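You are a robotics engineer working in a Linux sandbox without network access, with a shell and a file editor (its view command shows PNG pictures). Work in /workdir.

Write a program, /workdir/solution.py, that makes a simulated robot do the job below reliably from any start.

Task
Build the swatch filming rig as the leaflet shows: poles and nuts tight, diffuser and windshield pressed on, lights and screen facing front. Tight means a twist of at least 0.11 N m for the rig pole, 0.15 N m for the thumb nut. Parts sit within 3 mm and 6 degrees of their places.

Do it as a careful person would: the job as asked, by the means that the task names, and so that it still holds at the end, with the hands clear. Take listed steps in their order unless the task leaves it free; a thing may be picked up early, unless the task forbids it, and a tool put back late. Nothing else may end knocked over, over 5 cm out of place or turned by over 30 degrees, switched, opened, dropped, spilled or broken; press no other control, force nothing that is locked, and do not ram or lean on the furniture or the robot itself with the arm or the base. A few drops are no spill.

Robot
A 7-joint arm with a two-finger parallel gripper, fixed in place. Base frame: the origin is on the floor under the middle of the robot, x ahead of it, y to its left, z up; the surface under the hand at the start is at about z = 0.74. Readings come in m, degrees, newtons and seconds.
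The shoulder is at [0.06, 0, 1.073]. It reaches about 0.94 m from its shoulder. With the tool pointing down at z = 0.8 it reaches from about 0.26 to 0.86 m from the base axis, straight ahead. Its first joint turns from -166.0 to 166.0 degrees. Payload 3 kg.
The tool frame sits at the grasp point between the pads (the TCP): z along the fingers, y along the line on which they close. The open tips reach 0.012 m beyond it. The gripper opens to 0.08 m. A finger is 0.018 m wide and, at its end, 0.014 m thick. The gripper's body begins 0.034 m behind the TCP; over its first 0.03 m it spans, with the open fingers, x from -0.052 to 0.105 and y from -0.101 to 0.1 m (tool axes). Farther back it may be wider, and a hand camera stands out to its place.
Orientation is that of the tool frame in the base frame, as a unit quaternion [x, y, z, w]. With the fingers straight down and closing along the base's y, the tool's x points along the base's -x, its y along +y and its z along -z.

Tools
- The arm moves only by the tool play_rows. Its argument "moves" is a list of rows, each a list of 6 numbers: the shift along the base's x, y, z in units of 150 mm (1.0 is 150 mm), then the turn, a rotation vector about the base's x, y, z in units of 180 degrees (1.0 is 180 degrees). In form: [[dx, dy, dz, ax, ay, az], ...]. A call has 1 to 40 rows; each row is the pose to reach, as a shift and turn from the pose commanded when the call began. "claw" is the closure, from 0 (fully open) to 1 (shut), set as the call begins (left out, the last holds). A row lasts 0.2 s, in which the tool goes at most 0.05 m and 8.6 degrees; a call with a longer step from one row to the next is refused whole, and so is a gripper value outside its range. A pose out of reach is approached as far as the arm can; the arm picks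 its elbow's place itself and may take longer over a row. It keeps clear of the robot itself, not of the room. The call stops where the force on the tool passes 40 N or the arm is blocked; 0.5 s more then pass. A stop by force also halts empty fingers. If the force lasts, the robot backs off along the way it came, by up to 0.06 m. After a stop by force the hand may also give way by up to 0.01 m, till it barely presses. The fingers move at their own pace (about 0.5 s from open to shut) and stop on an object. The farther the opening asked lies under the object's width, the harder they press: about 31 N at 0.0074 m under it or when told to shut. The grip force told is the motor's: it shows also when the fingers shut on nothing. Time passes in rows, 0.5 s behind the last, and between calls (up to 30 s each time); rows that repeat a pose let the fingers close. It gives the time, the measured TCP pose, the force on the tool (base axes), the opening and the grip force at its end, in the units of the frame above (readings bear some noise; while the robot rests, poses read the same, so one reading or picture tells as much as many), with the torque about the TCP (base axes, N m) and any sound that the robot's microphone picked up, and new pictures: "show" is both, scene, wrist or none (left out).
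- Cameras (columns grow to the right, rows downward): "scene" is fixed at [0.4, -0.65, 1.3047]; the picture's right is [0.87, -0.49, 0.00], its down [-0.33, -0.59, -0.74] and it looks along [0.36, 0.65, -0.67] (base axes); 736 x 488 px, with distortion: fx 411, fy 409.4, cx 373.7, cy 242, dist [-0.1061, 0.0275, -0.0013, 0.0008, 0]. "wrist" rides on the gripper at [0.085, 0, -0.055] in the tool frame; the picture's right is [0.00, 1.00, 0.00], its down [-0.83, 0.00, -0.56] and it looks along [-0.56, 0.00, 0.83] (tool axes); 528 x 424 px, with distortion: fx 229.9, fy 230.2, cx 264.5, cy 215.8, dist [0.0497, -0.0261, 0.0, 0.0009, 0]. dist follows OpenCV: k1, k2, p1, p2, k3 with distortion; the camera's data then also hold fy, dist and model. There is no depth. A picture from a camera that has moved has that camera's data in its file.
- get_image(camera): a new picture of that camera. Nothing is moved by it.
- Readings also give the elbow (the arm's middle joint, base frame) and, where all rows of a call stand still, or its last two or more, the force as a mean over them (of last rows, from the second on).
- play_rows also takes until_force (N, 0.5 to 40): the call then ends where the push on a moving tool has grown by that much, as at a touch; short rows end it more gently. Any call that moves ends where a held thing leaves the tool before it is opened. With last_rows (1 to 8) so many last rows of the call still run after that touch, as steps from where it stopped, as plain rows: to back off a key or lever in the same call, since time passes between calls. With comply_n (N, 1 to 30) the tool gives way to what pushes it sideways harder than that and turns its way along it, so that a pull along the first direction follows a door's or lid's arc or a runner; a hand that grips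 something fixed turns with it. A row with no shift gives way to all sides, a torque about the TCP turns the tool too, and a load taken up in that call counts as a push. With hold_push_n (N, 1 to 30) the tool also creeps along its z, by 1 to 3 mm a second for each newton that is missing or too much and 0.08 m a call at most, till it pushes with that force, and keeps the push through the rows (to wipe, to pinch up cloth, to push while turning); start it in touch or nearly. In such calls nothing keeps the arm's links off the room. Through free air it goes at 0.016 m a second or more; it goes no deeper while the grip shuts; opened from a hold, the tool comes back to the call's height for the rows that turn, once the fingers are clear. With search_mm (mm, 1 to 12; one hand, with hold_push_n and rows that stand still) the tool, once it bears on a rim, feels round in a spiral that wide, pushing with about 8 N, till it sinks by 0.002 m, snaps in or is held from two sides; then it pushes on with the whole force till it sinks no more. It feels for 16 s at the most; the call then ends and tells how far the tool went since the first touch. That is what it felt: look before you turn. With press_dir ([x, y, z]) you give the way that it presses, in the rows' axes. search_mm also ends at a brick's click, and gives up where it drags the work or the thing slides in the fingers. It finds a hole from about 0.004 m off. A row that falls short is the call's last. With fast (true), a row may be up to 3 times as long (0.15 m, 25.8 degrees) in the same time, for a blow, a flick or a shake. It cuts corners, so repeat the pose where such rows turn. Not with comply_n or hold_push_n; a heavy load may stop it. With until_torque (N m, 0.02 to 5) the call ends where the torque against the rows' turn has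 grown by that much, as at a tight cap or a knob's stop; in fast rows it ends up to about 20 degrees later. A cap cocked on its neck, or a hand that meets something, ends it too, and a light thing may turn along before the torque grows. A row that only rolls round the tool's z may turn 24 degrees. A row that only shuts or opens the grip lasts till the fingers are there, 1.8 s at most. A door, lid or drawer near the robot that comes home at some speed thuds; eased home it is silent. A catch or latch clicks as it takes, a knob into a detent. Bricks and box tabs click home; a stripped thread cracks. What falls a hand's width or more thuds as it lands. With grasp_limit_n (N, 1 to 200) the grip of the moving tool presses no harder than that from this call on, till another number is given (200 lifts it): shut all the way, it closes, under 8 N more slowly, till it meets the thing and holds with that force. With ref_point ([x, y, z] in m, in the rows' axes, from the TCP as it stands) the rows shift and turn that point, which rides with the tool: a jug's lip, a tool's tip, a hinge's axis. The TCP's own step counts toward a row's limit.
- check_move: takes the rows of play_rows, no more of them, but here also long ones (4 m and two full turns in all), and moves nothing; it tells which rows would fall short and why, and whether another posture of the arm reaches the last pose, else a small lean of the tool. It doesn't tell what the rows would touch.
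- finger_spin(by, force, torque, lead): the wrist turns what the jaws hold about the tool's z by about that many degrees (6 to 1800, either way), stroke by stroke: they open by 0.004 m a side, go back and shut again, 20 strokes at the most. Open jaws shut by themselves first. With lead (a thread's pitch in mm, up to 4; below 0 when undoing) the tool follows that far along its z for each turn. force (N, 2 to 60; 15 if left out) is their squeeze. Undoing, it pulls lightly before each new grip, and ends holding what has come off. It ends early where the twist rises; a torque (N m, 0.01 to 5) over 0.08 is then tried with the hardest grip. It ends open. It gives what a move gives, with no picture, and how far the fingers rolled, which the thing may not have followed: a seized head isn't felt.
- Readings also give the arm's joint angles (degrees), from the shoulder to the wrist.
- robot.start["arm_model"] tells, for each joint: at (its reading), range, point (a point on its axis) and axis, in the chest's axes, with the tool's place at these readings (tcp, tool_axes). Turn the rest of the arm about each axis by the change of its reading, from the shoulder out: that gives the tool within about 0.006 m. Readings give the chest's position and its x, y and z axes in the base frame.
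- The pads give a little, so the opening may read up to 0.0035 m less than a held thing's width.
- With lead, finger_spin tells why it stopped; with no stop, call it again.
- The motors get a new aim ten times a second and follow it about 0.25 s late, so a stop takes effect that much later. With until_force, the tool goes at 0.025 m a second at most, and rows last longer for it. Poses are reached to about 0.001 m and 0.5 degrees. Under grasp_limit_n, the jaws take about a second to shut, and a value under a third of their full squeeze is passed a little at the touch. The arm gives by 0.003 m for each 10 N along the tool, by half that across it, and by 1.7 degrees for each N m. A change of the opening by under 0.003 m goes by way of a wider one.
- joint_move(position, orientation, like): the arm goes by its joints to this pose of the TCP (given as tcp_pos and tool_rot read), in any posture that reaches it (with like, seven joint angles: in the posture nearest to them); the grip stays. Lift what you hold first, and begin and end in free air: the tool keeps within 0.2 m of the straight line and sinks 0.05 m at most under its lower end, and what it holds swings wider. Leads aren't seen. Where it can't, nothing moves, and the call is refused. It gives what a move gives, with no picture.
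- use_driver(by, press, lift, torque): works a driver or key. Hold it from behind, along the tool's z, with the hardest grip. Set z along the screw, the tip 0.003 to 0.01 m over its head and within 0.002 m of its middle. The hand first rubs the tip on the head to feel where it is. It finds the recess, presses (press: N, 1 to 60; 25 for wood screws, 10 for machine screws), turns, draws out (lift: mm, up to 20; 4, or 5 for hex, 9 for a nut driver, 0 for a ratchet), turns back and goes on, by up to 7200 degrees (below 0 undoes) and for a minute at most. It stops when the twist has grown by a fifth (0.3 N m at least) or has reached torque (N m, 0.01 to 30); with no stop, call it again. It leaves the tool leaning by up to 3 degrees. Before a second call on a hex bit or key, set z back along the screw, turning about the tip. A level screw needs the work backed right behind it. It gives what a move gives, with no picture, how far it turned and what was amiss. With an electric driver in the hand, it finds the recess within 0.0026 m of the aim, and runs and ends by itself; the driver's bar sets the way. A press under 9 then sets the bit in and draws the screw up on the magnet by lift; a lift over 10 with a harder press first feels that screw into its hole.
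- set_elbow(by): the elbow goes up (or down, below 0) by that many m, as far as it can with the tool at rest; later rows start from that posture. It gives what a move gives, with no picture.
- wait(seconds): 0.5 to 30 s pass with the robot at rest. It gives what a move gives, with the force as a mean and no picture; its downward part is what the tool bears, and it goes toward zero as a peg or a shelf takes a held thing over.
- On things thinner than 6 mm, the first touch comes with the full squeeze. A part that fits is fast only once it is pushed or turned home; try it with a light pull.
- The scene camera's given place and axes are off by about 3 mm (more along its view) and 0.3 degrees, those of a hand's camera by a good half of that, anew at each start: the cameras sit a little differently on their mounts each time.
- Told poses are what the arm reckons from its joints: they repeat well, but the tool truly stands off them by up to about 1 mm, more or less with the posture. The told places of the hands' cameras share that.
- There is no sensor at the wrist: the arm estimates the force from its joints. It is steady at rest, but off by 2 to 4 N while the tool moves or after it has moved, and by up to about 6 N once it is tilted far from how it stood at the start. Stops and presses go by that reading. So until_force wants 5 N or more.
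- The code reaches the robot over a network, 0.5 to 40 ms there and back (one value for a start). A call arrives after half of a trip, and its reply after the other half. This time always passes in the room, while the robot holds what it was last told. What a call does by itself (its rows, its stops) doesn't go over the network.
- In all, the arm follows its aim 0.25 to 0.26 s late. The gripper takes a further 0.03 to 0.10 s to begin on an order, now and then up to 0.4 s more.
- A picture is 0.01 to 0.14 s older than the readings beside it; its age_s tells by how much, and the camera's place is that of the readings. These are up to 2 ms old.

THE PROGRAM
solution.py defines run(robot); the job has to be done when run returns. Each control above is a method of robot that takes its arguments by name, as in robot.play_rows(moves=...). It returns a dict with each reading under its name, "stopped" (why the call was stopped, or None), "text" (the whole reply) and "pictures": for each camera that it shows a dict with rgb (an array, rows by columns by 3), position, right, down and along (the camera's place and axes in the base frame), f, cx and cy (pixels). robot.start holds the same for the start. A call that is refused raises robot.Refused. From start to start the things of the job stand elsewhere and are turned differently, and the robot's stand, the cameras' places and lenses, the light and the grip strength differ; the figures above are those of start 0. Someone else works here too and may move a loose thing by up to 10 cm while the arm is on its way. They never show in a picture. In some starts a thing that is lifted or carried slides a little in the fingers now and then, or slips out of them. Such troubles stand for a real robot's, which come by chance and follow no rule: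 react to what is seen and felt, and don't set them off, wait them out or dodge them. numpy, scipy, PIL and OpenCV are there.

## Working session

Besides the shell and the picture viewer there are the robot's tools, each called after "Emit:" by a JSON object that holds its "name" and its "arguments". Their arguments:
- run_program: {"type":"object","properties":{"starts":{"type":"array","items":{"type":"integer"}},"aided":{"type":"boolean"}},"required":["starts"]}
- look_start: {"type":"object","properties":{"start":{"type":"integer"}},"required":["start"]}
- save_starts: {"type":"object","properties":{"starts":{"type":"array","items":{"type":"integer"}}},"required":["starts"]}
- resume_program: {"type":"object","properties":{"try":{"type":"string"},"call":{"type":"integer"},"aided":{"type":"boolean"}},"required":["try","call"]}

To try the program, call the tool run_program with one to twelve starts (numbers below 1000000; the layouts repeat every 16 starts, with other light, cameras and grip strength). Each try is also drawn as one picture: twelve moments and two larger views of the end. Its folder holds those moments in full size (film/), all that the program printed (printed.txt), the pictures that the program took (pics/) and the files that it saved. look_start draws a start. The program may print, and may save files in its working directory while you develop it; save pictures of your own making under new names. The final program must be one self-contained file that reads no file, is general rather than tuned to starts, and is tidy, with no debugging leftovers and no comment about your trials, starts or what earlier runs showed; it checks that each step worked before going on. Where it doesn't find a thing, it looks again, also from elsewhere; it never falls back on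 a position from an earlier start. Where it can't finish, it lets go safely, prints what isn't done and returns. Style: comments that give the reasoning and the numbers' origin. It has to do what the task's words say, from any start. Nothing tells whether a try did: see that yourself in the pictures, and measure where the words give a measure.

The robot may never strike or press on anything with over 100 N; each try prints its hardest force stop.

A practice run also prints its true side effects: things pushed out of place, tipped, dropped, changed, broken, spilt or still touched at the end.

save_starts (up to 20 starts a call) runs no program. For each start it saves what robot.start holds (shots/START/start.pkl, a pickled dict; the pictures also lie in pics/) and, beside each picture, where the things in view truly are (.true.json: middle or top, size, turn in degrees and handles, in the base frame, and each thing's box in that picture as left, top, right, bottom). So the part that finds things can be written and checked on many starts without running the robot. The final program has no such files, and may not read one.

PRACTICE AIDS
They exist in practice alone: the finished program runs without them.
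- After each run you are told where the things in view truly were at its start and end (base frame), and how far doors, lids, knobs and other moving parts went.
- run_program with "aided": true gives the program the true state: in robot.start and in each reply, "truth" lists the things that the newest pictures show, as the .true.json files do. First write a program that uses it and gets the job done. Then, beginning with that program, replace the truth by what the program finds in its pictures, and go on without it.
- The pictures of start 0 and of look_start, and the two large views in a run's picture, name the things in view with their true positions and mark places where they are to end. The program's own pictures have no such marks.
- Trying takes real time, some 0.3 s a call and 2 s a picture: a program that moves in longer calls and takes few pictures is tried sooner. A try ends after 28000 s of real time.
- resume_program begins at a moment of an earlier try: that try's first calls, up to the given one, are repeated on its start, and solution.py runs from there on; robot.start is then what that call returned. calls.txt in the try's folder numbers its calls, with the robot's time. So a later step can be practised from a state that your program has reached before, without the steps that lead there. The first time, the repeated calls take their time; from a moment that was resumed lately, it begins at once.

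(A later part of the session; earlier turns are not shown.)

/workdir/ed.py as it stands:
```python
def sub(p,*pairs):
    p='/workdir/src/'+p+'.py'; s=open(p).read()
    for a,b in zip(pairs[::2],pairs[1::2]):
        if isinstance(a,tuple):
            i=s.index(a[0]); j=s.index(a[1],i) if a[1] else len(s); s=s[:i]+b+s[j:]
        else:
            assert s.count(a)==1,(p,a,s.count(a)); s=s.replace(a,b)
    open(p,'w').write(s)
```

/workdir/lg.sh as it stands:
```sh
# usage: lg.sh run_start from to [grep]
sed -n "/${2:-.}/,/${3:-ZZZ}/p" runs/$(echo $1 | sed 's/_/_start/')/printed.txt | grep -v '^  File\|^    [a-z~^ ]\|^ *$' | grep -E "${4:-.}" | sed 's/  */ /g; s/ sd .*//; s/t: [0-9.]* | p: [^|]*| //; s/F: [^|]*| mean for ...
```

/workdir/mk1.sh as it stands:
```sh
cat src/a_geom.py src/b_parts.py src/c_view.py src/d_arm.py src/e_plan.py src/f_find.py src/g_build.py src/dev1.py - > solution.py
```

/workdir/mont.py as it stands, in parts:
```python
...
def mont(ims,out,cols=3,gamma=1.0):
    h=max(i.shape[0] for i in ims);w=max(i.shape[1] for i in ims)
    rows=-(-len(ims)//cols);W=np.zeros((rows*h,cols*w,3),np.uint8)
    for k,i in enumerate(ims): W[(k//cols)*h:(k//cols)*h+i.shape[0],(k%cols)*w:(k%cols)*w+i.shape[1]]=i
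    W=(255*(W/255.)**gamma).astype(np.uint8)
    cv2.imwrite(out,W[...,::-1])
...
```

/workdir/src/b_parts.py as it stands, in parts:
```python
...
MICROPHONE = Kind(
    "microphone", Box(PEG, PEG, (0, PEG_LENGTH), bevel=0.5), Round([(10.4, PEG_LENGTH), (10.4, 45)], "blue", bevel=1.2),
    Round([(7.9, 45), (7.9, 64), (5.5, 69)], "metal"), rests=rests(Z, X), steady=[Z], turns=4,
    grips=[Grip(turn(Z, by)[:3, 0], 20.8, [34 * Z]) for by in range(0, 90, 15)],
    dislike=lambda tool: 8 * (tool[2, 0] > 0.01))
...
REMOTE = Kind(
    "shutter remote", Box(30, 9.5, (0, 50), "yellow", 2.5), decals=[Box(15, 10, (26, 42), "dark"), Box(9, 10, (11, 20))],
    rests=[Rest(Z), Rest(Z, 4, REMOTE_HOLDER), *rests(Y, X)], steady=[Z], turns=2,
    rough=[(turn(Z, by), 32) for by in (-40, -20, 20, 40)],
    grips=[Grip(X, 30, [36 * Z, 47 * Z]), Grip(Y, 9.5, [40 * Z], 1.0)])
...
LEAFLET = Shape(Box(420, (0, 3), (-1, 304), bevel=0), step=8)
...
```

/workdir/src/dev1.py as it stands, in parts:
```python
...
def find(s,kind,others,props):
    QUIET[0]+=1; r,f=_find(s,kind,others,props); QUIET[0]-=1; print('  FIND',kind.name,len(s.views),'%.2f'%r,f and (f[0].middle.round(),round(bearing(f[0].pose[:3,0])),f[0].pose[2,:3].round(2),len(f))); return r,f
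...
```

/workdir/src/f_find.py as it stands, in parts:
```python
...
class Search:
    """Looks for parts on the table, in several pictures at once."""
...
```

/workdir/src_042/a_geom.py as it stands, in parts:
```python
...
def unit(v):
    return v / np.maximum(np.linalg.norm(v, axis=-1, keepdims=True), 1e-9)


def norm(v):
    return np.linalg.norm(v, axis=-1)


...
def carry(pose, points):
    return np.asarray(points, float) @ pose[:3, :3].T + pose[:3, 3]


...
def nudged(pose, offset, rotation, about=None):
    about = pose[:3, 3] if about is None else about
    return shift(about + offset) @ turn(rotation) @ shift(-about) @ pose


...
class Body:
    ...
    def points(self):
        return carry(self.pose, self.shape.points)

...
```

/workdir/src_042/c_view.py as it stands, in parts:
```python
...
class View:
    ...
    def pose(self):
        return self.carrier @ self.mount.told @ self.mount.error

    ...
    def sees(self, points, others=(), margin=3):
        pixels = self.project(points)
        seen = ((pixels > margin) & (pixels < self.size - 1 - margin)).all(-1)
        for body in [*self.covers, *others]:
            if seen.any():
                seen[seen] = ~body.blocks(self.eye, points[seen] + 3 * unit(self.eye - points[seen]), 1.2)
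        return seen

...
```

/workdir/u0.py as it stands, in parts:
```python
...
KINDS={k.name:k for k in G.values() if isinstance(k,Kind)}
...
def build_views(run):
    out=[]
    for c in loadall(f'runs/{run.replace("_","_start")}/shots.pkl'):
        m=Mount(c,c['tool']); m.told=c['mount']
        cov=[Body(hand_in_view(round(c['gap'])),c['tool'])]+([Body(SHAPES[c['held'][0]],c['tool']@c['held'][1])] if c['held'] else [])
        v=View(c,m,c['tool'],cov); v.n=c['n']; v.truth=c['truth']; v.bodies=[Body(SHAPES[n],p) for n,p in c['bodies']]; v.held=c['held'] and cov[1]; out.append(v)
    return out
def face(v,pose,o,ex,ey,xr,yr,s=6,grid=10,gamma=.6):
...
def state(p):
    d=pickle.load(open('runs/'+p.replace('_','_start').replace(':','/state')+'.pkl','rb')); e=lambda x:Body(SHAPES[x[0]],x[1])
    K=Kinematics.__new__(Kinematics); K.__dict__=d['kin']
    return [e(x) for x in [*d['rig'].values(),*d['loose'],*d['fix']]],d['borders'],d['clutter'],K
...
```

```bash
cd /workdir; cat > e1.py <<'E'
from ed import sub
sub('f_find','''        turned = [nudged(pose, 0, yaw * Z, carry(pose, kind.middle)) for yaw in yaws]
''','''        turned = [nudged(pose, 0, yaw * Z, carry(pose, (painted.min(0) + painted.max(0)) / 2)) for yaw in yaws]
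''','''    shifts = np.mgrid[-reach:reach + 1:2, -reach:reach + 1:2, :1].reshape(3, -1).T
''','''    shifts = np.mgrid[-reach:reach + 1:2, -reach:reach + 1:2, :1].reshape(3, -1).T
    painted = kind.points[np.isin(kind.paints, kind.sought)]
''')
sub('e_plan','''        return costs + np.maximum(poses[:, :3, 0] @ self.whim, 0), postures
''','''        unwelcome = poses[:, :3, 0] @ self.whim
        return costs + np.maximum(unwelcome, -0.7 * unwelcome), postures
''','''whim: a side on which the
    camera is unwelcome, so''','''whim: a direction that the
    hand had better not face, so''')
E
PYTHONPATH=. python3 e1.py; cat > x3.py <<'E'
from u0 import *
print({k.name:k.sought for k in KINDS.values()})
V=[v for v in build_views('043_135') if v.n<48]; B,bo,cl,K=state('043_135:230')
r,f=Search(V,bo,[b for b in B if b.shape is LEAFLET]).find(MICROPHONE,[b for b in B if b.shape is not MICROPHONE],[]); print(len(V),r,f[0].middle,f[0].pose[:3,2])
E
python3 x3.py; sh lg.sh 043_135 "STEP ring" "STEP diff" "pick|Trying|FIND|down|slide|set" 130 | cut -c1-130| head -40; echo; sh lg.sh 043_139 "STEP colour" "STEP ring" "pick|Trying|FIND|down|slide|set" 130 | head -40; sh lg.sh 043_138 . ZZZ . 250 | grep -B3 -A3 "! 207"
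```

```text
{"remote's holder": ('wood',), 'rig foot': ('dark',), 'rig pole': ('metal',), 'battery pack': ('white',), 'cross bar': ('dark',), 'thumb nut': ('red',), 'microphone': ('blue',), 'fill light': ('dark',), 'colour filter': ('orange',), 'foam windshield': ('pink',), 'ring light': ('dark', 'cream'), 'diffuser ring': ('milky',), 'shutter remote': ('yellow',), 'phone': ('dark', 'teal'), 'leaflet': ('dark', 'red', 'teal', 'pink')}
23 0.5860509115259587 [606.62 292.78 750.58] [-0.71 -0.7   0.  ]
 pick ring light 531 cost 5.6 tilt 0 gap 36 [-50. -0. 15.] [ 64. 75. 0. 44. -0. 61. -162.] None False
 slide ring light 0.63 0.34 / 0.31 0.75 way 4.8 [-0. -0.1 1.5] [0.6 1.1 0.1]
 slide ring light 0.74 0.50 / 0.45 0.68 way 2.2 [-0. -0.1 0.1] [ 0.5 -1.1 -0.1]
 slide ring light 0.66 0.66 / 0.68 0.68 way 0.0 [0. 0. 0.] [ 0. -0. 0.]
 down 566 [-0.39 0.35 12.33] [0.29 0.04 0.29] F: [-3.1, -0.9, 3.1] | gap: 0.0232 | row 13: FORCE r
 down 569 [-0.35 -0.88 12.32] [ 0.29 0.04 -0.2 ] F: [-2.4, 0.4, 2.2] | gap: 0.0232 | row 5: FORCE
 down 572 [ 0.35 0.32 12.46] [-0.21 -0.08 -0.2 ] F: [-4.3, -1.0, 2.4] | gap: 0.0232 | row 5: FORCE
 down 575 [-0.05 -0.48 12.42] [-0.22 -0.24 -0.2 ] F: [-4.1, -0.3, 3.1] | gap: 0.0232 | row 5: FORCE
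 down 578 [ 0.23 0.33 12.13] [0.06 0.15 0.38] F: [-3.8, 0.3, 1.8] | gap: 0.0232 | row 5: FORCE
 down 581 [ 0.3 -0.8 12.42] [ 0.14 0.22 -0.03] F: [-3.2, 0.0, 3.3] | gap: 0.0232 | row 5: FORCE
 down 584 [ 0.35 1.62 12.4 ] [-0.04 -0.09 -0.2 ] F: [-3.5, 0.6, 2.3] | gap: 0.0232 | row 5: FORCE
 down 587 [-1.8 -0.3 12.43] [ 0.11 -0.18 -0.03] F: [-3.7, -1.0, 1.5] | gap: 0.0232 | row 5: FORCE
 down 590 [ 1.77 -0.19 12.49] [ 0.04 -0.02 -0.11] F: [-4.5, -1.7, 2.4] | gap: 0.0232 | row 5: FORCE
 down 593 [-2.11 -0.49 12.49] [ 0.04 -0.02 0.54] F: [-3.0, 1.0, 2.1] | gap: 0.0232 | row 5: FORCE
 down 596 [ 1.53 0.19 12.66] [-0.26 0.25 0.05] F: [-4.0, -0.4, 2.4] | gap: 0.0232 | row 5: FORCE
 down 599 [ 1.47 -0.54 12.19] [ 0.04 -0.02 -0.45] F: [-3.0, -0.6, 3.1] | gap: 0.0232 | row 5: FORCE
 down 602 [-1.22 0.56 12.29] [ 0.04 -0.02 0.21] F: [-3.2, -0.5, 2.1] | gap: 0.0232 | row 5: FORCE
 down 605 [-1.57 -0.91 12.15] [0.21 0.05 0.05] F: [-3.3, -0.7, 1.4] | gap: 0.0232 | row 6: FORCE
 down 608 [ 1.53 1.19 12.45] [-0.3 -0.23 0.05] F: [-3.0, 1.3, 2.4] | gap: 0.0232 | row 4: FORCE
 down 611 [ 0.2 -1.4 12.33] [-0.18 0.25 -0.03] F: [-2.5, -0.6, 2.8] | gap: 0.0232 | row 5: FORCE
 down 614 [-0.75 1.47 12.16] [ 0.12 -0.02 0.13] F: [-2.4, -0.2, 1.9] | gap: 0.0232 | row 5: FORCE
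 down 617 [ 0.27 -1.84 12.2 ] [ 0.37 0.04 -0.44] F: [-3.8, 0.4, 2.4] | gap: 0.0232 | row 6: FORCE
 down 620 [ 0.43 1.59 12.39] [-0.14 -0.24 0.05] F: [-3.4, -0.8, 2.3] | gap: 0.0232 | row 5: FORCE
Trying again: the ring light didn't go in.
 slide ring light 0.66 0.65 / 0.62 0.62 way 0.7 [ 0.2 0.1 -0. ] [ 0.1 -0.1 0.3]
 set 629 [-0.03 0.04 0.76] [ 0.15 -0.2 -0.12] F: [0.0, 0.7, 2.7] | gap: 0.0232
 pick ring light 651 cost 5.0 tilt 7 gap 36 [-50. 0. 15.] [ 80. 39. -0. 112. -4. 36. -196.] None False
 slide ring light 0.69 0.69 / 0.73 0.73 way 0.2 [ 0.1 -0.1 0. ] [-0.1 0.1 -0. ]
 down 679 [-0.82 0.16 1. ] [ 0.17 0.07 -0.03] F: [-3.8, 0.0, 1.6] | gap: 0.0248 | row 22: FORCE r
 down 680 [-0.43 -0.24 1.02] [ 0.17 0.16 -0.03] F: [-3.8, 0.5, 2.3] | gap: 0.0248 | row 4: FORCE

 pick colour filter 478 cost 0.7 tilt 0 gap 15 [-0. 0. 51.] [ -18. 41. 0. 102. 0. 37. -106.] None False
 down 501 [-0.21 -0.21 35.53] [ 0.08 -0. 0.32] F: [1.2, -1.0, 0.7] | gap: 0.0025 | row 14: FORCE r
 down 502 [ 0.29 -0.21 35.53] [ 0.08 -0. 0.32] F: [-0.3, -1.3, 1.8] | gap: 0.0025 | row 7: FORCE
 down 503 [ 0.39 -0.41 35.33] [ 0.08 -0. 0.32] F: [0.5, -1.0, 1.4] | gap: 0.0025 | row 10: FORCE r
 down 506 [-0.41 -0.21 35.53] [ 0.08 -0. -0.25] F: [0.9, -0.9, 0.6] | gap: 0.0025 | row 5: FORCE
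 down 507 [-0.21 -0.21 35.43] [ 0.08 -0. -0.25] F: [0.7, -0.1, 0.2] | gap: 0.0025 | row 6: FORCE
 down 508 [ 0.29 -0.41 35.23] [ 0.08 -0. -0.25] F: [0.5, -1.1, 2.9] | gap: 0.0025 | row 10: FORCE r
 down 511 [-0.71 1.09 35.43] [ 0.08 -0. -0.25] F: [2.1, -2.8, 1.9] | gap: 0.0025 | row 7: FORCE
 down 512 [-0.51 0.99 35.43] [ 0.08 -0. -0.25] F: [0.6, -3.0, 1.7] | gap: 0.0025 | row 6: FORCE
 down 513 [-0.01 1.09 35.43] [ 0.08 -0. -0.25] F: [1.9, -1.6, 3.3] | gap: 0.0025 | row 10: FORCE r
Trying again: the colour filter didn't go in.
 set 519 [ 0.1 -0.04 -0.08] [-0.15 -0.04 0.2 ] F: [0.9, -1.5, 1.6] | gap: 0.0025 | row 9: FORCE
 pick colour filter 536 cost 0.7 tilt 0 gap 15 [ 0. 0. 51.] [ -33. 21. 0. 141. 0. 18. -187.] None False
 down 561 [0.12 0.49 0.22] [-0.14 -0.03 -0.19] F: [-0.5, -0.6, 1.0] | gap: 0.0025 | row 5: FORCE
 down 562 [0.52 0.49 0.22] [-0.14 -0.03 -0.19] F: [-0.7, -0.5, 0.2] | gap: 0.0025 | row 6: FORCE
 pick foam windshield 569 cost 0.0 tilt 0 gap 40 [ 0. 0. 23.] [-33. 36. -0. 119. -0. 25. 12.] None False
 slide foam windshield 0.55 0.54 / 0.77 0.78 way 0.4 [-0.3 0. 0. ] [ 0. 0.5 -0. ]
 down 593 [-0.42 -0.7 -0.25] [-0.1 -0.07 -0.03] F: [0.8, -1.1, 0.5] | gap: 0.0267 | heard: snap | row 33: FORCE r
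 down 594 [-0.27 -0.81 -0.24] [-0.12 -0.18 -0.03] F: [1.1, -2.0, 0.9] | gap: 0.0267 | row 5: FORCE
 confirm 204 *foot=61 nut=70 winds=67 micro=59
 fit FOOT 5 5 [-0.05 -0.24 0.19 -0. -0. -0.06]
 fit POLE 2 5 [ 0.04 0.1 0.01 -0. -0. 0.06]
 ! 207 play_rows F: [0.2, 1.0, 0.0] | gap: 0.025 | stops so far: 1, the hardest at 40 N | row 13: the force on the tool passed its limit at 40 N (the readings are from after the stop); the 
 down 207 [-0.74 -0.24 7.35] [-0.09 0.12 0.31] F: [0.2, 1.0, 0.0] | gap: 0.025 | stops so far: 1, the hardest at 40 N | row 13: the force on the tool passed its limit at 40 N (the readings are from after the stop); the 
 down 210 [1.29 1.07 7.75] [-0.06 0.01 -0.16] F: [0.5, 0.3, 0.3] | gap: 0.025 | stops so far: 1, the hardest at 40 N | row 7: FORCE
 down 213 [-0.91 -0.63 6.35] [-0.06 0.01 0.31] F: [1.5, 1.7, 0.7] | gap: 0.025 | stops so far: 1, the hardest at 40 N | row 6: FORCE
```

```bash
cd /workdir; cat > e1.py <<'E'
from ed import sub
sub('g_build','''            if height > rim_height - 1.3:''','''            if height > rim_height - max(1.3, step.entry / 14):''')
E
PYTHONPATH=. python3 e1.py; cat > x3.py <<'E'
from u0 import *
ims=[]
for run in ('043_143','043_134','043_140'):
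    V=build_views(run)
    for side in (-1,1):
        C=[(v,b) for v in V for b in v.bodies if b.shape is REMOTE and v.sees(b.points[:40],[o for o in v.bodies if o is not b]).mean()>.8]
        v,b=max(C,key=lambda c:side*unit(c[0].eye-c[1].middle)@c[1].pose[:3,1]/norm(c[0].eye-c[1].middle))
        ims.append(face(v,b.pose,(0,4.75*side,0),-side*X,Z,(-22,22),(-5,58),s=5,grid=100))
top=np.hstack(ims)
C=[(v,b) for v in V for b in v.bodies if b.shape is LEAFLET]
P=np.array([(x,0,z) for x in(-10,200) for z in (0,110)],float)
v,b=max(C,key=lambda c:c[0].sees(carry(c[1].pose,P-Y),[o for o in c[0].bodies if o is not c[1]]).all()*-unit(c[0].eye-carry(c[1].pose,P.mean(0)))@c[1].pose[:3,1]/norm(c[0].eye-carry(c[1].pose,P.mean(0))))
low=face(v,b.pose,(0,0,0),X,Z,(-220,220),(-5,200),s=3,grid=1000)
cv2.imwrite('pics/a.png',np.vstack([top,low[:,:top.shape[1]]])[...,::-1])
E
python3 x3.py; ls pics | head -40
```

```text
a.png
b.png
lf0.png
lf1.png
lf2.png
sc0.png
sc1.png
sc2.png
sc3.png
wr0.png
wr1.png
```

View /workdir/pics/a.png

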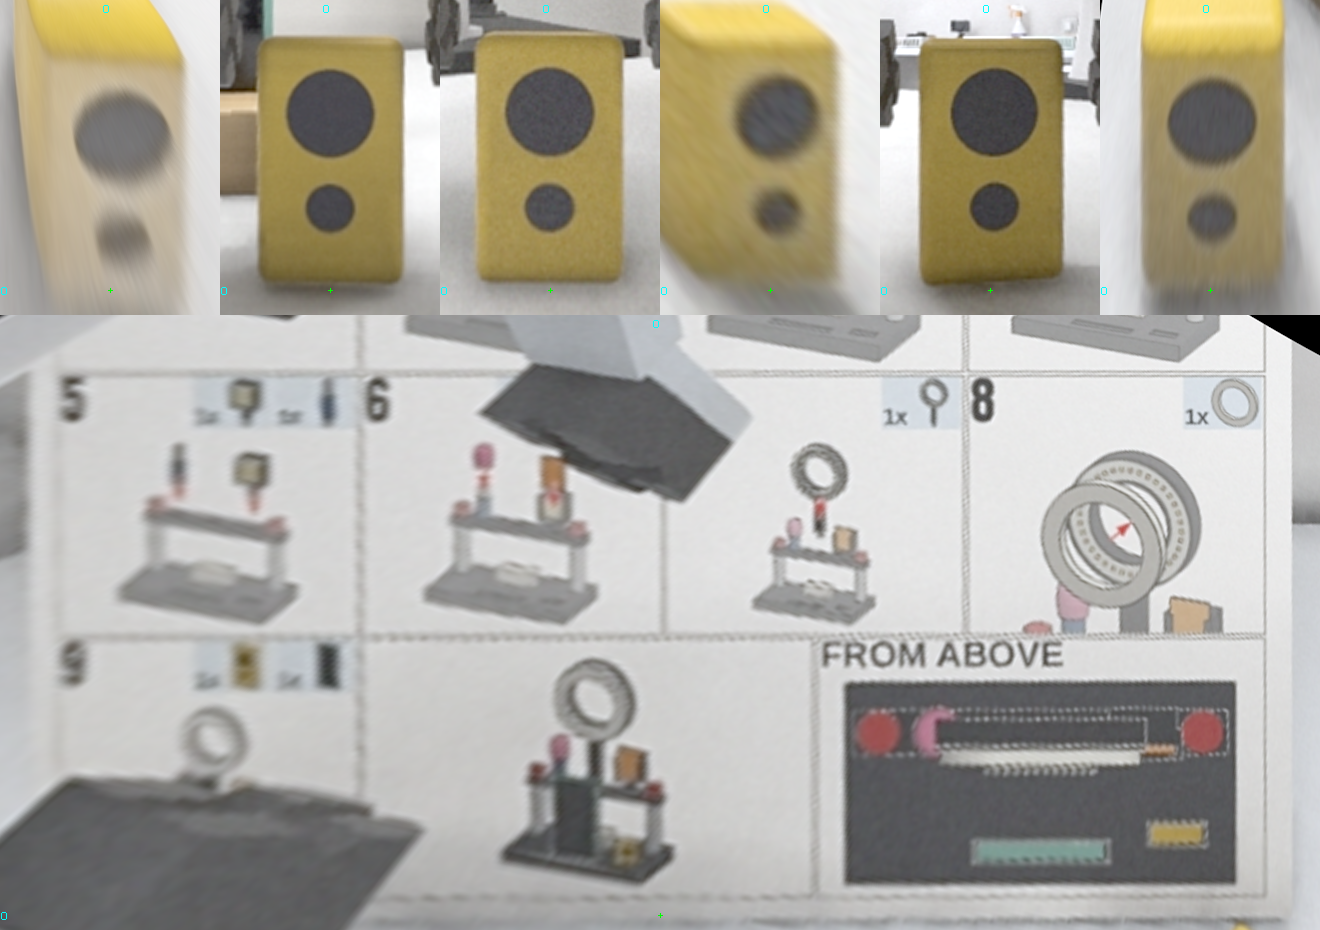

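```bash
cd /workdir; cat > x3.py <<'E'
from u0 import *
ims=[]
R={}
for d in sorted(glob.glob('runs/0[34]*_start*/shots.pkl')):
    r=d.split('/')[1]
    if r[:3] in('037','038','042','043') or int(r[9:])%16 not in R: R[int(r[9:])%16]=r.replace('start','')
for i in sorted(R):
    V=build_views(R[i])
    C=[(v,b) for v in V for b in v.bodies if b.shape is LEAFLET]
    P=np.array([(x,0,z) for x in(-60,0,60,130,200) for z in (0,50,100)],float)
    v,b=max(C,key=lambda c:c[0].sees(carry(c[1].pose,P-Y),[o for o in c[0].bodies if o is not c[1]]).mean()**8*-unit(c[0].eye-carry(c[1].pose,P.mean(0)))@c[1].pose[:3,1]/norm(c[0].eye-carry(c[1].pose,P.mean(0))))
    ims.append(face(v,b.pose,(0,0,0),X,Z,(-60,200),(0,100),s=1.5,grid=1000)); del V,C
print(R); mont(ims,'pics/a.png',4)
E
python3 x3.py; grep -h REFUSED runs/043*/printed.txt | sed 's/  */ /g' | cut -c1-130
```

```text
{8: '042_104', 1: '043_129', 6: '043_134', 10: '043_138', 15: '043_143', 2: '038_98', 3: '043_131', 5: '042_101', 7: '043_135', 9: '042_105', 12: '043_140', 14: '042_110', 11: '043_139'}
 ! 581 joint_move REFUSED [ 16. 37. 5. 58. -0. 92. -160.] [ -3. 7. 4. 106. 71. 67. -43.] it found no way there; nothing moved
 ! 584 joint_move REFUSED [ 1. 7. 0. 106. 72. 68. -44.] [-21. -23. 3. 154. 143. 42. 74.] it found no way there; nothing moved
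 ! 490 joint_move REFUSED [ -8. 13. 19. 104. 63. 52. -43.] [ -40. 1. 38. 126. 111. -2. -111.] it found no way there; nothing moved
 ! 532 joint_move REFUSED [ 21. 38. 7. 55. 3. 100. -152.] [ 3. 9. 5. 102. 72. 69. -31.] it found no way there; nothing moved
 ! 535 joint_move REFUSED [ 6. 9. 1. 102. 73. 70. -31.] [-16. -20. 3. 150. 142. 39. 90.] it found no way there; nothing moved
 ! 583 joint_move REFUSED [ 14. -49. 0. 133. -16. 56. -160.] [-65. 2. 36. 155. 9. -23. -35.] it found no way there; nothing moved
 ! 585 joint_move REFUSED [-25. -23. 17. 144. -4. 17. -97.] [-65. 2. 36. 155. 9. -23. -35.] it found no way there; nothing moved
 ! 446 joint_move REFUSED [ 25. 31. -4. 107. -132. -6. -51.] [ 29. 14. -1. 129. -17. 16. -94.] it found no way there; nothing move
 ! 572 joint_move REFUSED [ 27. -5. 17. 110. -12. 46. -64.] [ 26. 1. 5. 135. -17. -14. 12.] it found no way there; nothing moved
 ! 574 joint_move REFUSED [ 22. -2. 15. 122. -15. 16. -26.] [ 26. 1. 5. 135. -17. -14. 12.] it found no way there; nothing moved
```

View /workdir/pics/a.png

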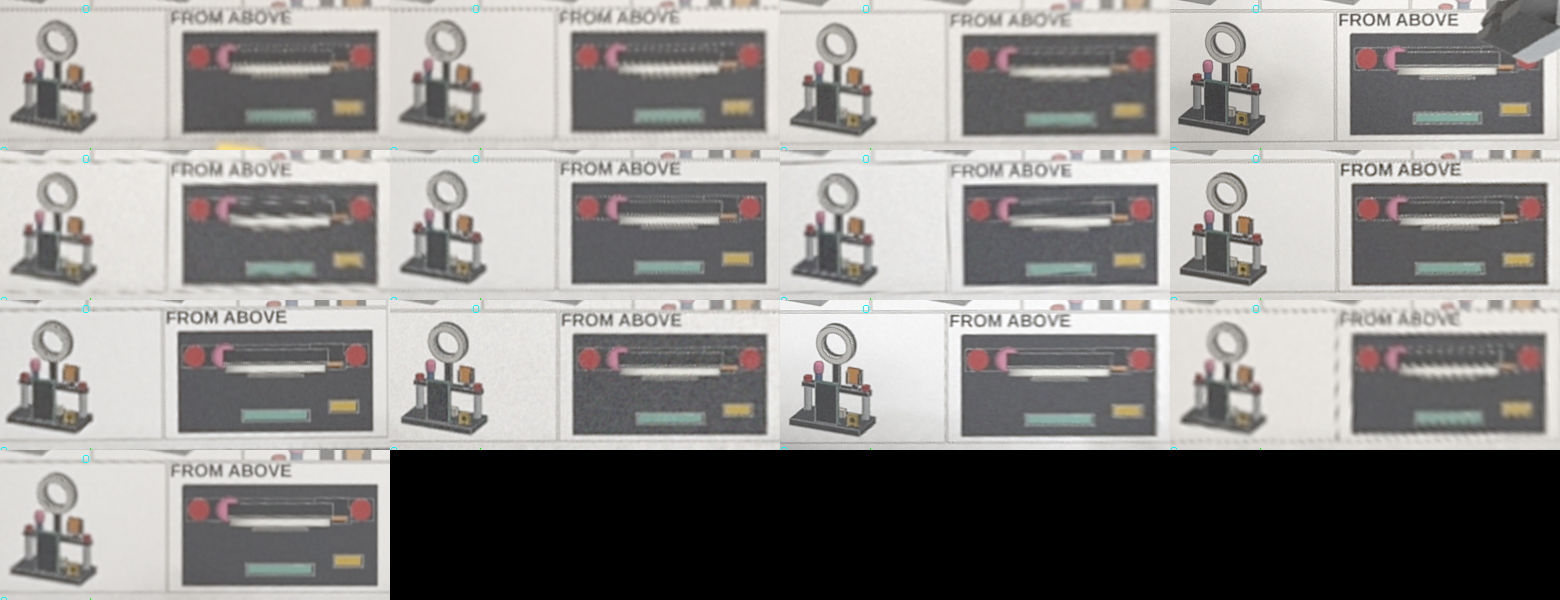

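```bash
cd /workdir; echo 'PATIENCE=14' | sh mk1.sh; python3 -c "import solution"
```

```text
(no output)
```

Emit:
{"name": "run_program", "arguments": {"starts": [128,130,132,133,136,137,141,142]}}

```text
start 128: the program ran to its end; ended at 1457 s after 595 calls; force stops 3, the hardest at 40 N; side effects: none; picture: runs/044_start128/film.png
truly, at the start (base frame, m): rig foot middle [0.484, 0.002, 0.756], turned 160.0 degrees; cross bar middle [0.73, -0.024, 0.748], turned -115.0 degrees; ring light middle [0.629, 0.201, 0.749], turned -91.0 degrees; microphone middle [0.482, -0.273, 0.774], turned 20.0 degrees; fill light middle [0.616, -0.209, 0.781], turned -90.0 degrees; colour filter middle [0.686, -0.213, 0.769], turned -71.0 degrees; shutter remote middle [0.736, -0.471, 0.765], turned 7.0 degrees; battery pack middle [0.434, -0.335, 0.757], turned 45.0 degrees; phone middle [0.804, -0.288, 0.819], turned -84.0 degrees; rig pole middle [0.493, 0.243, 0.789], turned -57.0 degrees; rig pole middle [0.618, 0.302, 0.789], turned -93.0 degrees; thumb nut middle [0.489, -0.171, 0.747], turned -83.0 degrees; thumb nut middle [0.437, -0.156, 0.747], turned -66.0 degrees; diffuser ring middle [0.801, 0.383, 0.745], turned -57.0 degrees; foam windshield middle [0.638, -0.315, 0.757], turned -106.0 degrees; parts block middle [0.617, -0.181, 0.749], turned -90.0 degrees
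truly, at the end (base frame, m): rig foot middle [0.508, -0.006, 0.756], turned 159.0 degrees; cross bar middle [0.498, -0.034, 0.847], turned 159.0 degrees; ring light middle [0.498, -0.033, 0.948], turned 158.0 degrees; microphone middle [0.554, -0.056, 0.877], turned -113.0 degrees; fill light middle [0.442, -0.012, 0.878], turned 159.0 degrees; colour filter middle [0.445, -0.002, 0.901], turned 159.0 degrees; shutter remote middle [0.444, 0.05, 0.773], turned -20.0 degrees; battery pack middle [0.501, -0.025, 0.769], turned -21.0 degrees; phone middle [0.522, 0.031, 0.819], turned 159.0 degrees; rig pole middle [0.586, -0.068, 0.814], turned 59.0 degrees; rig pole middle [0.408, -0.001, 0.814], turned 83.0 degrees; thumb nut middle [0.408, -0.001, 0.863], turned 61.0 degrees; thumb nut middle [0.586, -0.068, 0.863], turned 20.0 degrees; diffuser ring middle [0.503, -0.022, 0.99], turned 158.0 degrees; foam windshield middle [0.554, -0.056, 0.905], turned -36.0 degrees

start 130: the program ran to its end; ended at 1407 s after 586 calls; force stops 0; side effects: none; picture: runs/044_start130/film.png
truly, at the start (base frame, m): rig foot middle [0.503, 0.347, 0.756], turned 49.0 degrees; cross bar middle [0.65, 0.531, 0.748], turned 113.0 degrees; ring light middle [0.456, 0.649, 0.749], turned -48.0 degrees; microphone middle [0.367, 0.424, 0.774], turned 117.0 degrees; fill light middle [0.695, 0.301, 0.781], turned -46.0 degrees; colour filter middle [0.8, 0.399, 0.769], turned -16.0 degrees; shutter remote middle [0.672, 0.09, 0.765], turned -7.0 degrees; battery pack middle [0.816, 0.096, 0.757], turned -94.0 degrees; phone middle [0.898, 0.339, 0.819], turned -77.0 degrees; rig pole middle [0.332, 0.473, 0.789], turned -6.0 degrees; rig pole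 middle [0.242, 0.617, 0.789], turned -24.0 degrees; thumb nut middle [0.577, 0.25, 0.747], turned -70.0 degrees; thumb nut middle [0.524, 0.215, 0.747], turned -33.0 degrees; diffuser ring middle [0.381, 0.805, 0.745], turned -110.0 degrees; foam windshield middle [0.643, 0.211, 0.757], turned -18.0 degrees; parts block middle [0.677, 0.322, 0.749], turned -46.0 degrees
truly, at the end (base frame, m): rig foot middle [0.502, 0.347, 0.756], turned 49.0 degrees; cross bar middle [0.479, 0.366, 0.847], turned 48.0 degrees; ring light middle [0.48, 0.366, 0.948], turned 48.0 degrees; microphone middle [0.44, 0.321, 0.877], turned -134.0 degrees; fill light middle [0.52, 0.41, 0.878], turned 49.0 degrees; colour filter middle [0.528, 0.403, 0.901], turned -131.0 degrees; shutter remote middle [0.578, 0.387, 0.773], turned -131.0 degrees; battery pack middle [0.488, 0.36, 0.769], turned 49.0 degrees; phone middle [0.533, 0.321, 0.819], turned 49.0 degrees; rig pole middle [0.542, 0.438, 0.814], turned 92.0 degrees; rig pole middle [0.417, 0.295, 0.814], turned -30.0 degrees; thumb nut middle [0.417, 0.295, 0.863], turned 46.0 degrees; diffuser ring middle [0.49, 0.357, 0.99], turned -132.0 degrees; foam windshield middle [0.44, 0.321, 0.905], turned -75.0 degrees

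start 132: the program ran to its end; ended at 2638 s after 1326 calls; force stops 0; side effects: none; picture: runs/044_start132/film.png
truly, at the start (base frame, m): rig foot middle [0.47, 0.153, 0.756], turned -19.0 degrees; cross bar middle [0.543, 0.43, 0.748], turned -154.0 degrees; ring light middle [0.455, 0.565, 0.749], turned -37.0 degrees; microphone middle [0.77, 0.351, 0.774], turned 130.0 degrees; fill light middle [0.702, 0.274, 0.781], turned -62.0 degrees; colour filter middle [0.716, 0.417, 0.769], turned -50.0 degrees; shutter remote middle [0.6, 0.344, 0.765], turned -56.0 degrees; battery pack middle [0.696, 0.044, 0.757], turned -75.0 degrees; phone middle [0.898, 0.299, 0.819], turned -67.0 degrees; rig pole middle [0.282, 0.427, 0.789], turned -30.0 degrees; rig pole middle [0.303, 0.694, 0.789], turned -76.0 degrees; thumb nut middle [0.592, 0.293, 0.747], turned -68.0 degrees; thumb nut middle [0.607, 0.233, 0.747], turned 92.0 degrees; diffuser ring middle [0.205, 0.558, 0.745], turned -162.0 degrees; foam windshield middle [0.702, 0.135, 0.757], turned 107.0 degrees
truly, at the end (base frame, m): rig foot middle [0.47, 0.152, 0.756], turned -19.0 degrees; cross bar middle [0.479, 0.18, 0.847], turned 161.0 degrees; ring light middle [0.479, 0.179, 0.948], turned -21.0 degrees; microphone middle [0.423, 0.199, 0.877], turned -19.0 degrees; fill light middle [0.535, 0.16, 0.878], turned -23.0 degrees; colour filter middle [0.531, 0.151, 0.901], turned 158.0 degrees; shutter remote middle [0.535, 0.098, 0.773], turned 160.0 degrees; battery pack middle [0.477, 0.171, 0.769], turned -19.0 degrees; phone middle [0.457, 0.114, 0.819], turned -19.0 degrees; rig pole middle [0.57, 0.15, 0.814], turned 17.0 degrees; rig pole middle [0.39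, 0.211, 0.814], turned -94.0 degrees; thumb nut middle [0.39, 0.211, 0.863], turned -91.0 degrees; thumb nut middle [0.57, 0.15, 0.863], turned 104.0 degrees; diffuser ring middle [0.475, 0.167, 0.99], turned 159.0 degrees; foam windshield middle [0.423, 0.199, 0.905], turned -79.0 degrees

start 133: the program ran to its end; ended at 1393 s after 579 calls; force stops 0; side effects: none; picture: runs/044_start133/film.png
truly, at the start (base frame, m): rig foot middle [0.459, 0.37, 0.756], turned 80.0 degrees; cross bar middle [0.575, 0.489, 0.748], turned -44.0 degrees; ring light middle [0.415, 0.621, 0.749], turned -45.0 degrees; microphone middle [0.639, 0.493, 0.774], turned 98.0 degrees; fill light middle [0.694, 0.287, 0.781], turned -41.0 degrees; colour filter middle [0.707, 0.382, 0.769], turned -33.0 degrees; shutter remote middle [0.861, 0.223, 0.765], turned -151.0 degrees; battery pack middle [0.56, 0.081, 0.757], turned 30.0 degrees; phone middle [0.793, 0.311, 0.819], turned -38.0 degrees; rig pole middle [0.196, 0.534, 0.789], turned -81.0 degrees; rig pole middle [0.199, 0.691, 0.789], turned -66.0 degrees; thumb nut middle [0.58, 0.247, 0.747], turned -32.0 degrees; thumb nut middle [0.545, 0.207, 0.747], turned 148.0 degrees; diffuser ring middle [0.303, 0.757, 0.745], turned -136.0 degrees; foam windshield middle [0.62, 0.164, 0.757], turned -38.0 degrees
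truly, at the end (base frame, m): rig foot middle [0.458, 0.37, 0.756], turned 80.0 degrees; cross bar middle [0.429, 0.374, 0.847], turned -100.0 degrees; ring light middle [0.431, 0.374, 0.948], turned 79.0 degrees; microphone middle [0.418, 0.316, 0.877], turned -97.0 degrees; fill light middle [0.44, 0.434, 0.878], turned 80.0 degrees; colour filter middle [0.45, 0.432, 0.901], turned 80.0 degrees; shutter remote middle [0.503, 0.443, 0.773], turned 80.0 degrees; battery pack middle [0.438, 0.373, 0.769], turned 79.0 degrees; phone middle [0.498, 0.363, 0.819], turned 81.0 degrees; rig pole middle [0.446, 0.469, 0.814], turned 109.0 degrees; rig pole middle [0.412, 0.282, 0.814], turned -11.0 degrees; thumb nut middle [0.446, 0.469, 0.863], turned -147.0 degrees; thumb nut middle [0.412, 0.282, 0.863], turned -100.0 degrees; diffuser ring middle [0.443, 0.372, 0.99], turned -101.0 degrees; foam windshield middle [0.418, 0.316, 0.905], turned 101.0 degrees

start 136: the program ran to its end; ended at 1553 s after 648 calls; force stops 0; side effects: none; picture: runs/044_start136/film.png
truly, at the start (base frame, m): rig foot middle [0.612, -0.039, 0.756], turned -84.0 degrees; cross bar middle [0.727, -0.042, 0.748], turned 94.0 degrees; ring light middle [0.665, 0.165, 0.749], turned -90.0 degrees; microphone middle [0.49, -0.088, 0.774], turned -40.0 degrees; fill light middle [0.626, -0.277, 0.781], turned -92.0 degrees; colour filter middle [0.722, -0.229, 0.769], turned -84.0 degrees; shutter remote middle [0.832, -0.357, 0.765], turned 111.0 degrees; battery pack middle [0.518, -0.446, 0.757], turned 157.0 degrees; phone middle [0.725, -0.379, 0.819], turned -79.0 degrees; rig pole middle [0.531, 0.187, 0.789], turned -99.0 degrees; rig pole middle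 [0.463, 0.226, 0.789], turned -59.0 degrees; thumb nut middle [0.456, -0.157, 0.747], turned 119.0 degrees; thumb nut middle [0.551, -0.227, 0.747], turned -116.0 degrees; diffuser ring middle [0.65, 0.325, 0.745], turned -87.0 degrees; foam windshield middle [0.506, -0.336, 0.757], turned 69.0 degrees
truly, at the end (base frame, m): rig foot middle [0.611, -0.038, 0.756], turned -84.0 degrees; cross bar middle [0.641, -0.034, 0.847], turned 96.0 degrees; ring light middle [0.64, -0.034, 0.948], turned -84.0 degrees; microphone middle [0.635, 0.026, 0.877], turned -86.0 degrees; fill light middle [0.646, -0.094, 0.878], turned -84.0 degrees; colour filter middle [0.637, -0.094, 0.901], turned 96.0 degrees; shutter remote middle [0.591, -0.12, 0.773], turned -84.0 degrees; battery pack middle [0.632, -0.036, 0.769], turned -84.0 degrees; phone middle [0.572, -0.043, 0.819], turned -83.0 degrees; rig pole middle [0.63, 0.06, 0.814], turned -104.0 degrees; rig pole middle [0.652, -0.129, 0.814], turned 30.0 degrees; thumb nut middle [0.63, 0.06, 0.863], turned 4.0 degrees; thumb nut middle [0.652, -0.129, 0.863], turned 25.0 degrees; diffuser ring middle [0.627, -0.036, 0.99], turned -84.0 degrees; foam windshield middle [0.635, 0.026, 0.905], turned -49.0 degrees

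start 137: the program ran to its end; ended at 1591 s after 684 calls; force stops 0; side effects: none; picture: runs/044_start137/film.png
truly, at the start (base frame, m): rig foot middle [0.576, 0.375, 0.756], turned -48.0 degrees; cross bar middle [0.665, 0.47, 0.748], turned -42.0 degrees; ring light middle [0.468, 0.573, 0.749], turned -40.0 degrees; microphone middle [0.413, 0.268, 0.774], turned 116.0 degrees; fill light middle [0.751, 0.236, 0.781], turned -38.0 degrees; colour filter middle [0.785, 0.334, 0.769], turned -21.0 degrees; shutter remote middle [0.772, 0.042, 0.765], turned -163.0 degrees; battery pack middle [0.497, 0.189, 0.757], turned -75.0 degrees; phone middle [0.934, 0.269, 0.819], turned -54.0 degrees; rig pole middle [0.262, 0.5, 0.789], turned -78.0 degrees; rig pole middle [0.329, 0.438, 0.789], turned -75.0 degrees; thumb nut middle [0.558, 0.156, 0.747], turned -51.0 degrees; thumb nut middle [0.7, 0.193, 0.747], turned -65.0 degrees; diffuser ring middle [0.328, 0.639, 0.745], turned 45.0 degrees; foam windshield middle [0.822, 0.178, 0.757], turned -87.0 degrees
truly, at the end (base frame, m): rig foot middle [0.575, 0.375, 0.756], turned -48.0 degrees; cross bar middle [0.597, 0.395, 0.847], turned 132.0 degrees; ring light middle [0.596, 0.394, 0.948], turned -48.0 degrees; microphone middle [0.557, 0.44, 0.877], turned -44.0 degrees; fill light middle [0.637, 0.351, 0.878], turned -48.0 degrees; colour filter middle [0.631, 0.344, 0.901], turned -48.0 degrees; shutter remote middle [0.606, 0.295, 0.773], turned 131.0 degrees; battery pack middle [0.59, 0.388, 0.769], turned -48.0 degrees; phone middle [0.544, 0.348, 0.819], turned -48.0 degrees; rig pole middle [0.661, 0.324, 0.814], turned 14.0 degrees; rig pole middle [0.533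, 0.465, 0.814], turned 4.0 degrees; thumb nut middle [0.533, 0.465, 0.863], turned 117.0 degrees; thumb nut middle [0.661, 0.324, 0.863], turned -84.0 degrees; diffuser ring middle [0.587, 0.385, 0.99], turned -48.0 degrees; foam windshield middle [0.557, 0.44, 0.905], turned -45.0 degrees

start 141: the program ran to its end; ended at 1665 s after 707 calls; force stops 0; side effects: none; picture: runs/044_start141/film.png
truly, at the start (base frame, m): rig foot middle [0.543, -0.21, 0.756], turned 156.0 degrees; cross bar middle [0.717, -0.231, 0.748], turned -90.0 degrees; ring light middle [0.665, 0.015, 0.749], turned -90.0 degrees; microphone middle [0.373, -0.268, 0.774], turned -168.0 degrees; fill light middle [0.646, -0.438, 0.781], turned -85.0 degrees; colour filter middle [0.716, -0.39, 0.769], turned -91.0 degrees; shutter remote middle [0.766, -0.269, 0.765], turned -12.0 degrees; battery pack middle [0.555, -0.556, 0.757], turned 43.0 degrees; phone middle [0.728, -0.495, 0.819], turned -75.0 degrees; rig pole middle [0.604, 0.102, 0.789], turned -76.0 degrees; rig pole middle [0.531, 0.174, 0.789], turned -120.0 degrees; thumb nut middle [0.477, -0.385, 0.747], turned -67.0 degrees; thumb nut middle [0.573, -0.381, 0.747], turned -99.0 degrees; diffuser ring middle [0.396, 0.034, 0.745], turned 13.0 degrees; foam windshield middle [0.558, -0.488, 0.757], turned -118.0 degrees
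truly, at the end (base frame, m): rig foot middle [0.542, -0.21, 0.756], turned 156.0 degrees; cross bar middle [0.531, -0.237, 0.847], turned -24.0 degrees; ring light middle [0.532, -0.236, 0.948], turned 156.0 degrees; microphone middle [0.586, -0.261, 0.877], turned 66.0 degrees; fill light middle [0.476, -0.212, 0.878], turned 156.0 degrees; colour filter middle [0.48, -0.203, 0.901], turned 156.0 degrees; shutter remote middle [0.482, -0.15, 0.773], turned 155.0 degrees; battery pack middle [0.534, -0.229, 0.769], turned -25.0 degrees; phone middle [0.558, -0.174, 0.819], turned 156.0 degrees; rig pole middle [0.443, -0.198, 0.814], turned 173.0 degrees; rig pole middle [0.616, -0.277, 0.814], turned -99.0 degrees; thumb nut middle [0.443, -0.198, 0.863], turned 32.0 degrees; thumb nut middle [0.616, -0.277, 0.863], turned 102.0 degrees; diffuser ring middle [0.537, -0.225, 0.99], turned -24.0 degrees; foam windshield middle [0.586, -0.261, 0.905], turned -52.0 degrees

start 142: the program ran to its end; ended at 1850 s after 795 calls; force stops 0; side effects: none; picture: runs/044_start142/film.png
truly, at the start (base frame, m): rig foot middle [0.457, -0.201, 0.756], turned -123.0 degrees; cross bar middle [0.783, -0.191, 0.748], turned -93.0 degrees; ring light middle [0.694, 0.015, 0.749], turned -87.0 degrees; microphone middle [0.663, -0.186, 0.774], turned -147.0 degrees; fill light middle [0.649, -0.407, 0.781], turned -77.0 degrees; colour filter middle [0.737, -0.385, 0.769], turned -93.0 degrees; shutter remote middle [0.689, -0.609, 0.765], turned 51.0 degrees; battery pack middle [0.706, -0.271, 0.757], turned 66.0 degrees; phone middle [0.702, -0.506, 0.819], turned -91.0 degrees; rig pole middle [0.465, 0.032, 0.789], turned -114.0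 degrees; rig pole middle [0.55, 0.162, 0.789], turned -104.0 degrees; thumb nut middle [0.48, -0.376, 0.747], turned -95.0 degrees; thumb nut middle [0.558, -0.463, 0.747], turned -84.0 degrees; diffuser ring middle [0.761, 0.19, 0.745], turned -61.0 degrees; foam windshield middle [0.501, -0.484, 0.757], turned -96.0 degrees; parts block middle [0.643, -0.379, 0.749], turned -77.0 degrees
truly, at the end (base frame, m): rig foot middle [0.456, -0.202, 0.756], turned -122.0 degrees; cross bar middle [0.481, -0.217, 0.847], turned -122.0 degrees; ring light middle [0.48, -0.216, 0.948], turned -122.0 degrees; microphone middle [0.513, -0.166, 0.877], turned -33.0 degrees; fill light middle [0.448, -0.267, 0.878], turned -122.0 degrees; colour filter middle [0.44, -0.261, 0.901], turned 58.0 degrees; shutter remote middle [0.388, -0.254, 0.773], turned 58.0 degrees; battery pack middle [0.473, -0.213, 0.769], turned -122.0 degrees; phone middle [0.421, -0.182, 0.819], turned -123.0 degrees; rig pole middle [0.431, -0.298, 0.814], turned -39.0 degrees; rig pole middle [0.532, -0.137, 0.814], turned -87.0 degrees; thumb nut middle [0.431, -0.298, 0.863], turned 144.0 degrees; thumb nut middle [0.532, -0.137, 0.863], turned 80.0 degrees; diffuser ring middle [0.47, -0.209, 0.99], turned 58.0 degrees; foam windshield middle [0.513, -0.166, 0.905], turned -68.0 degrees
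```

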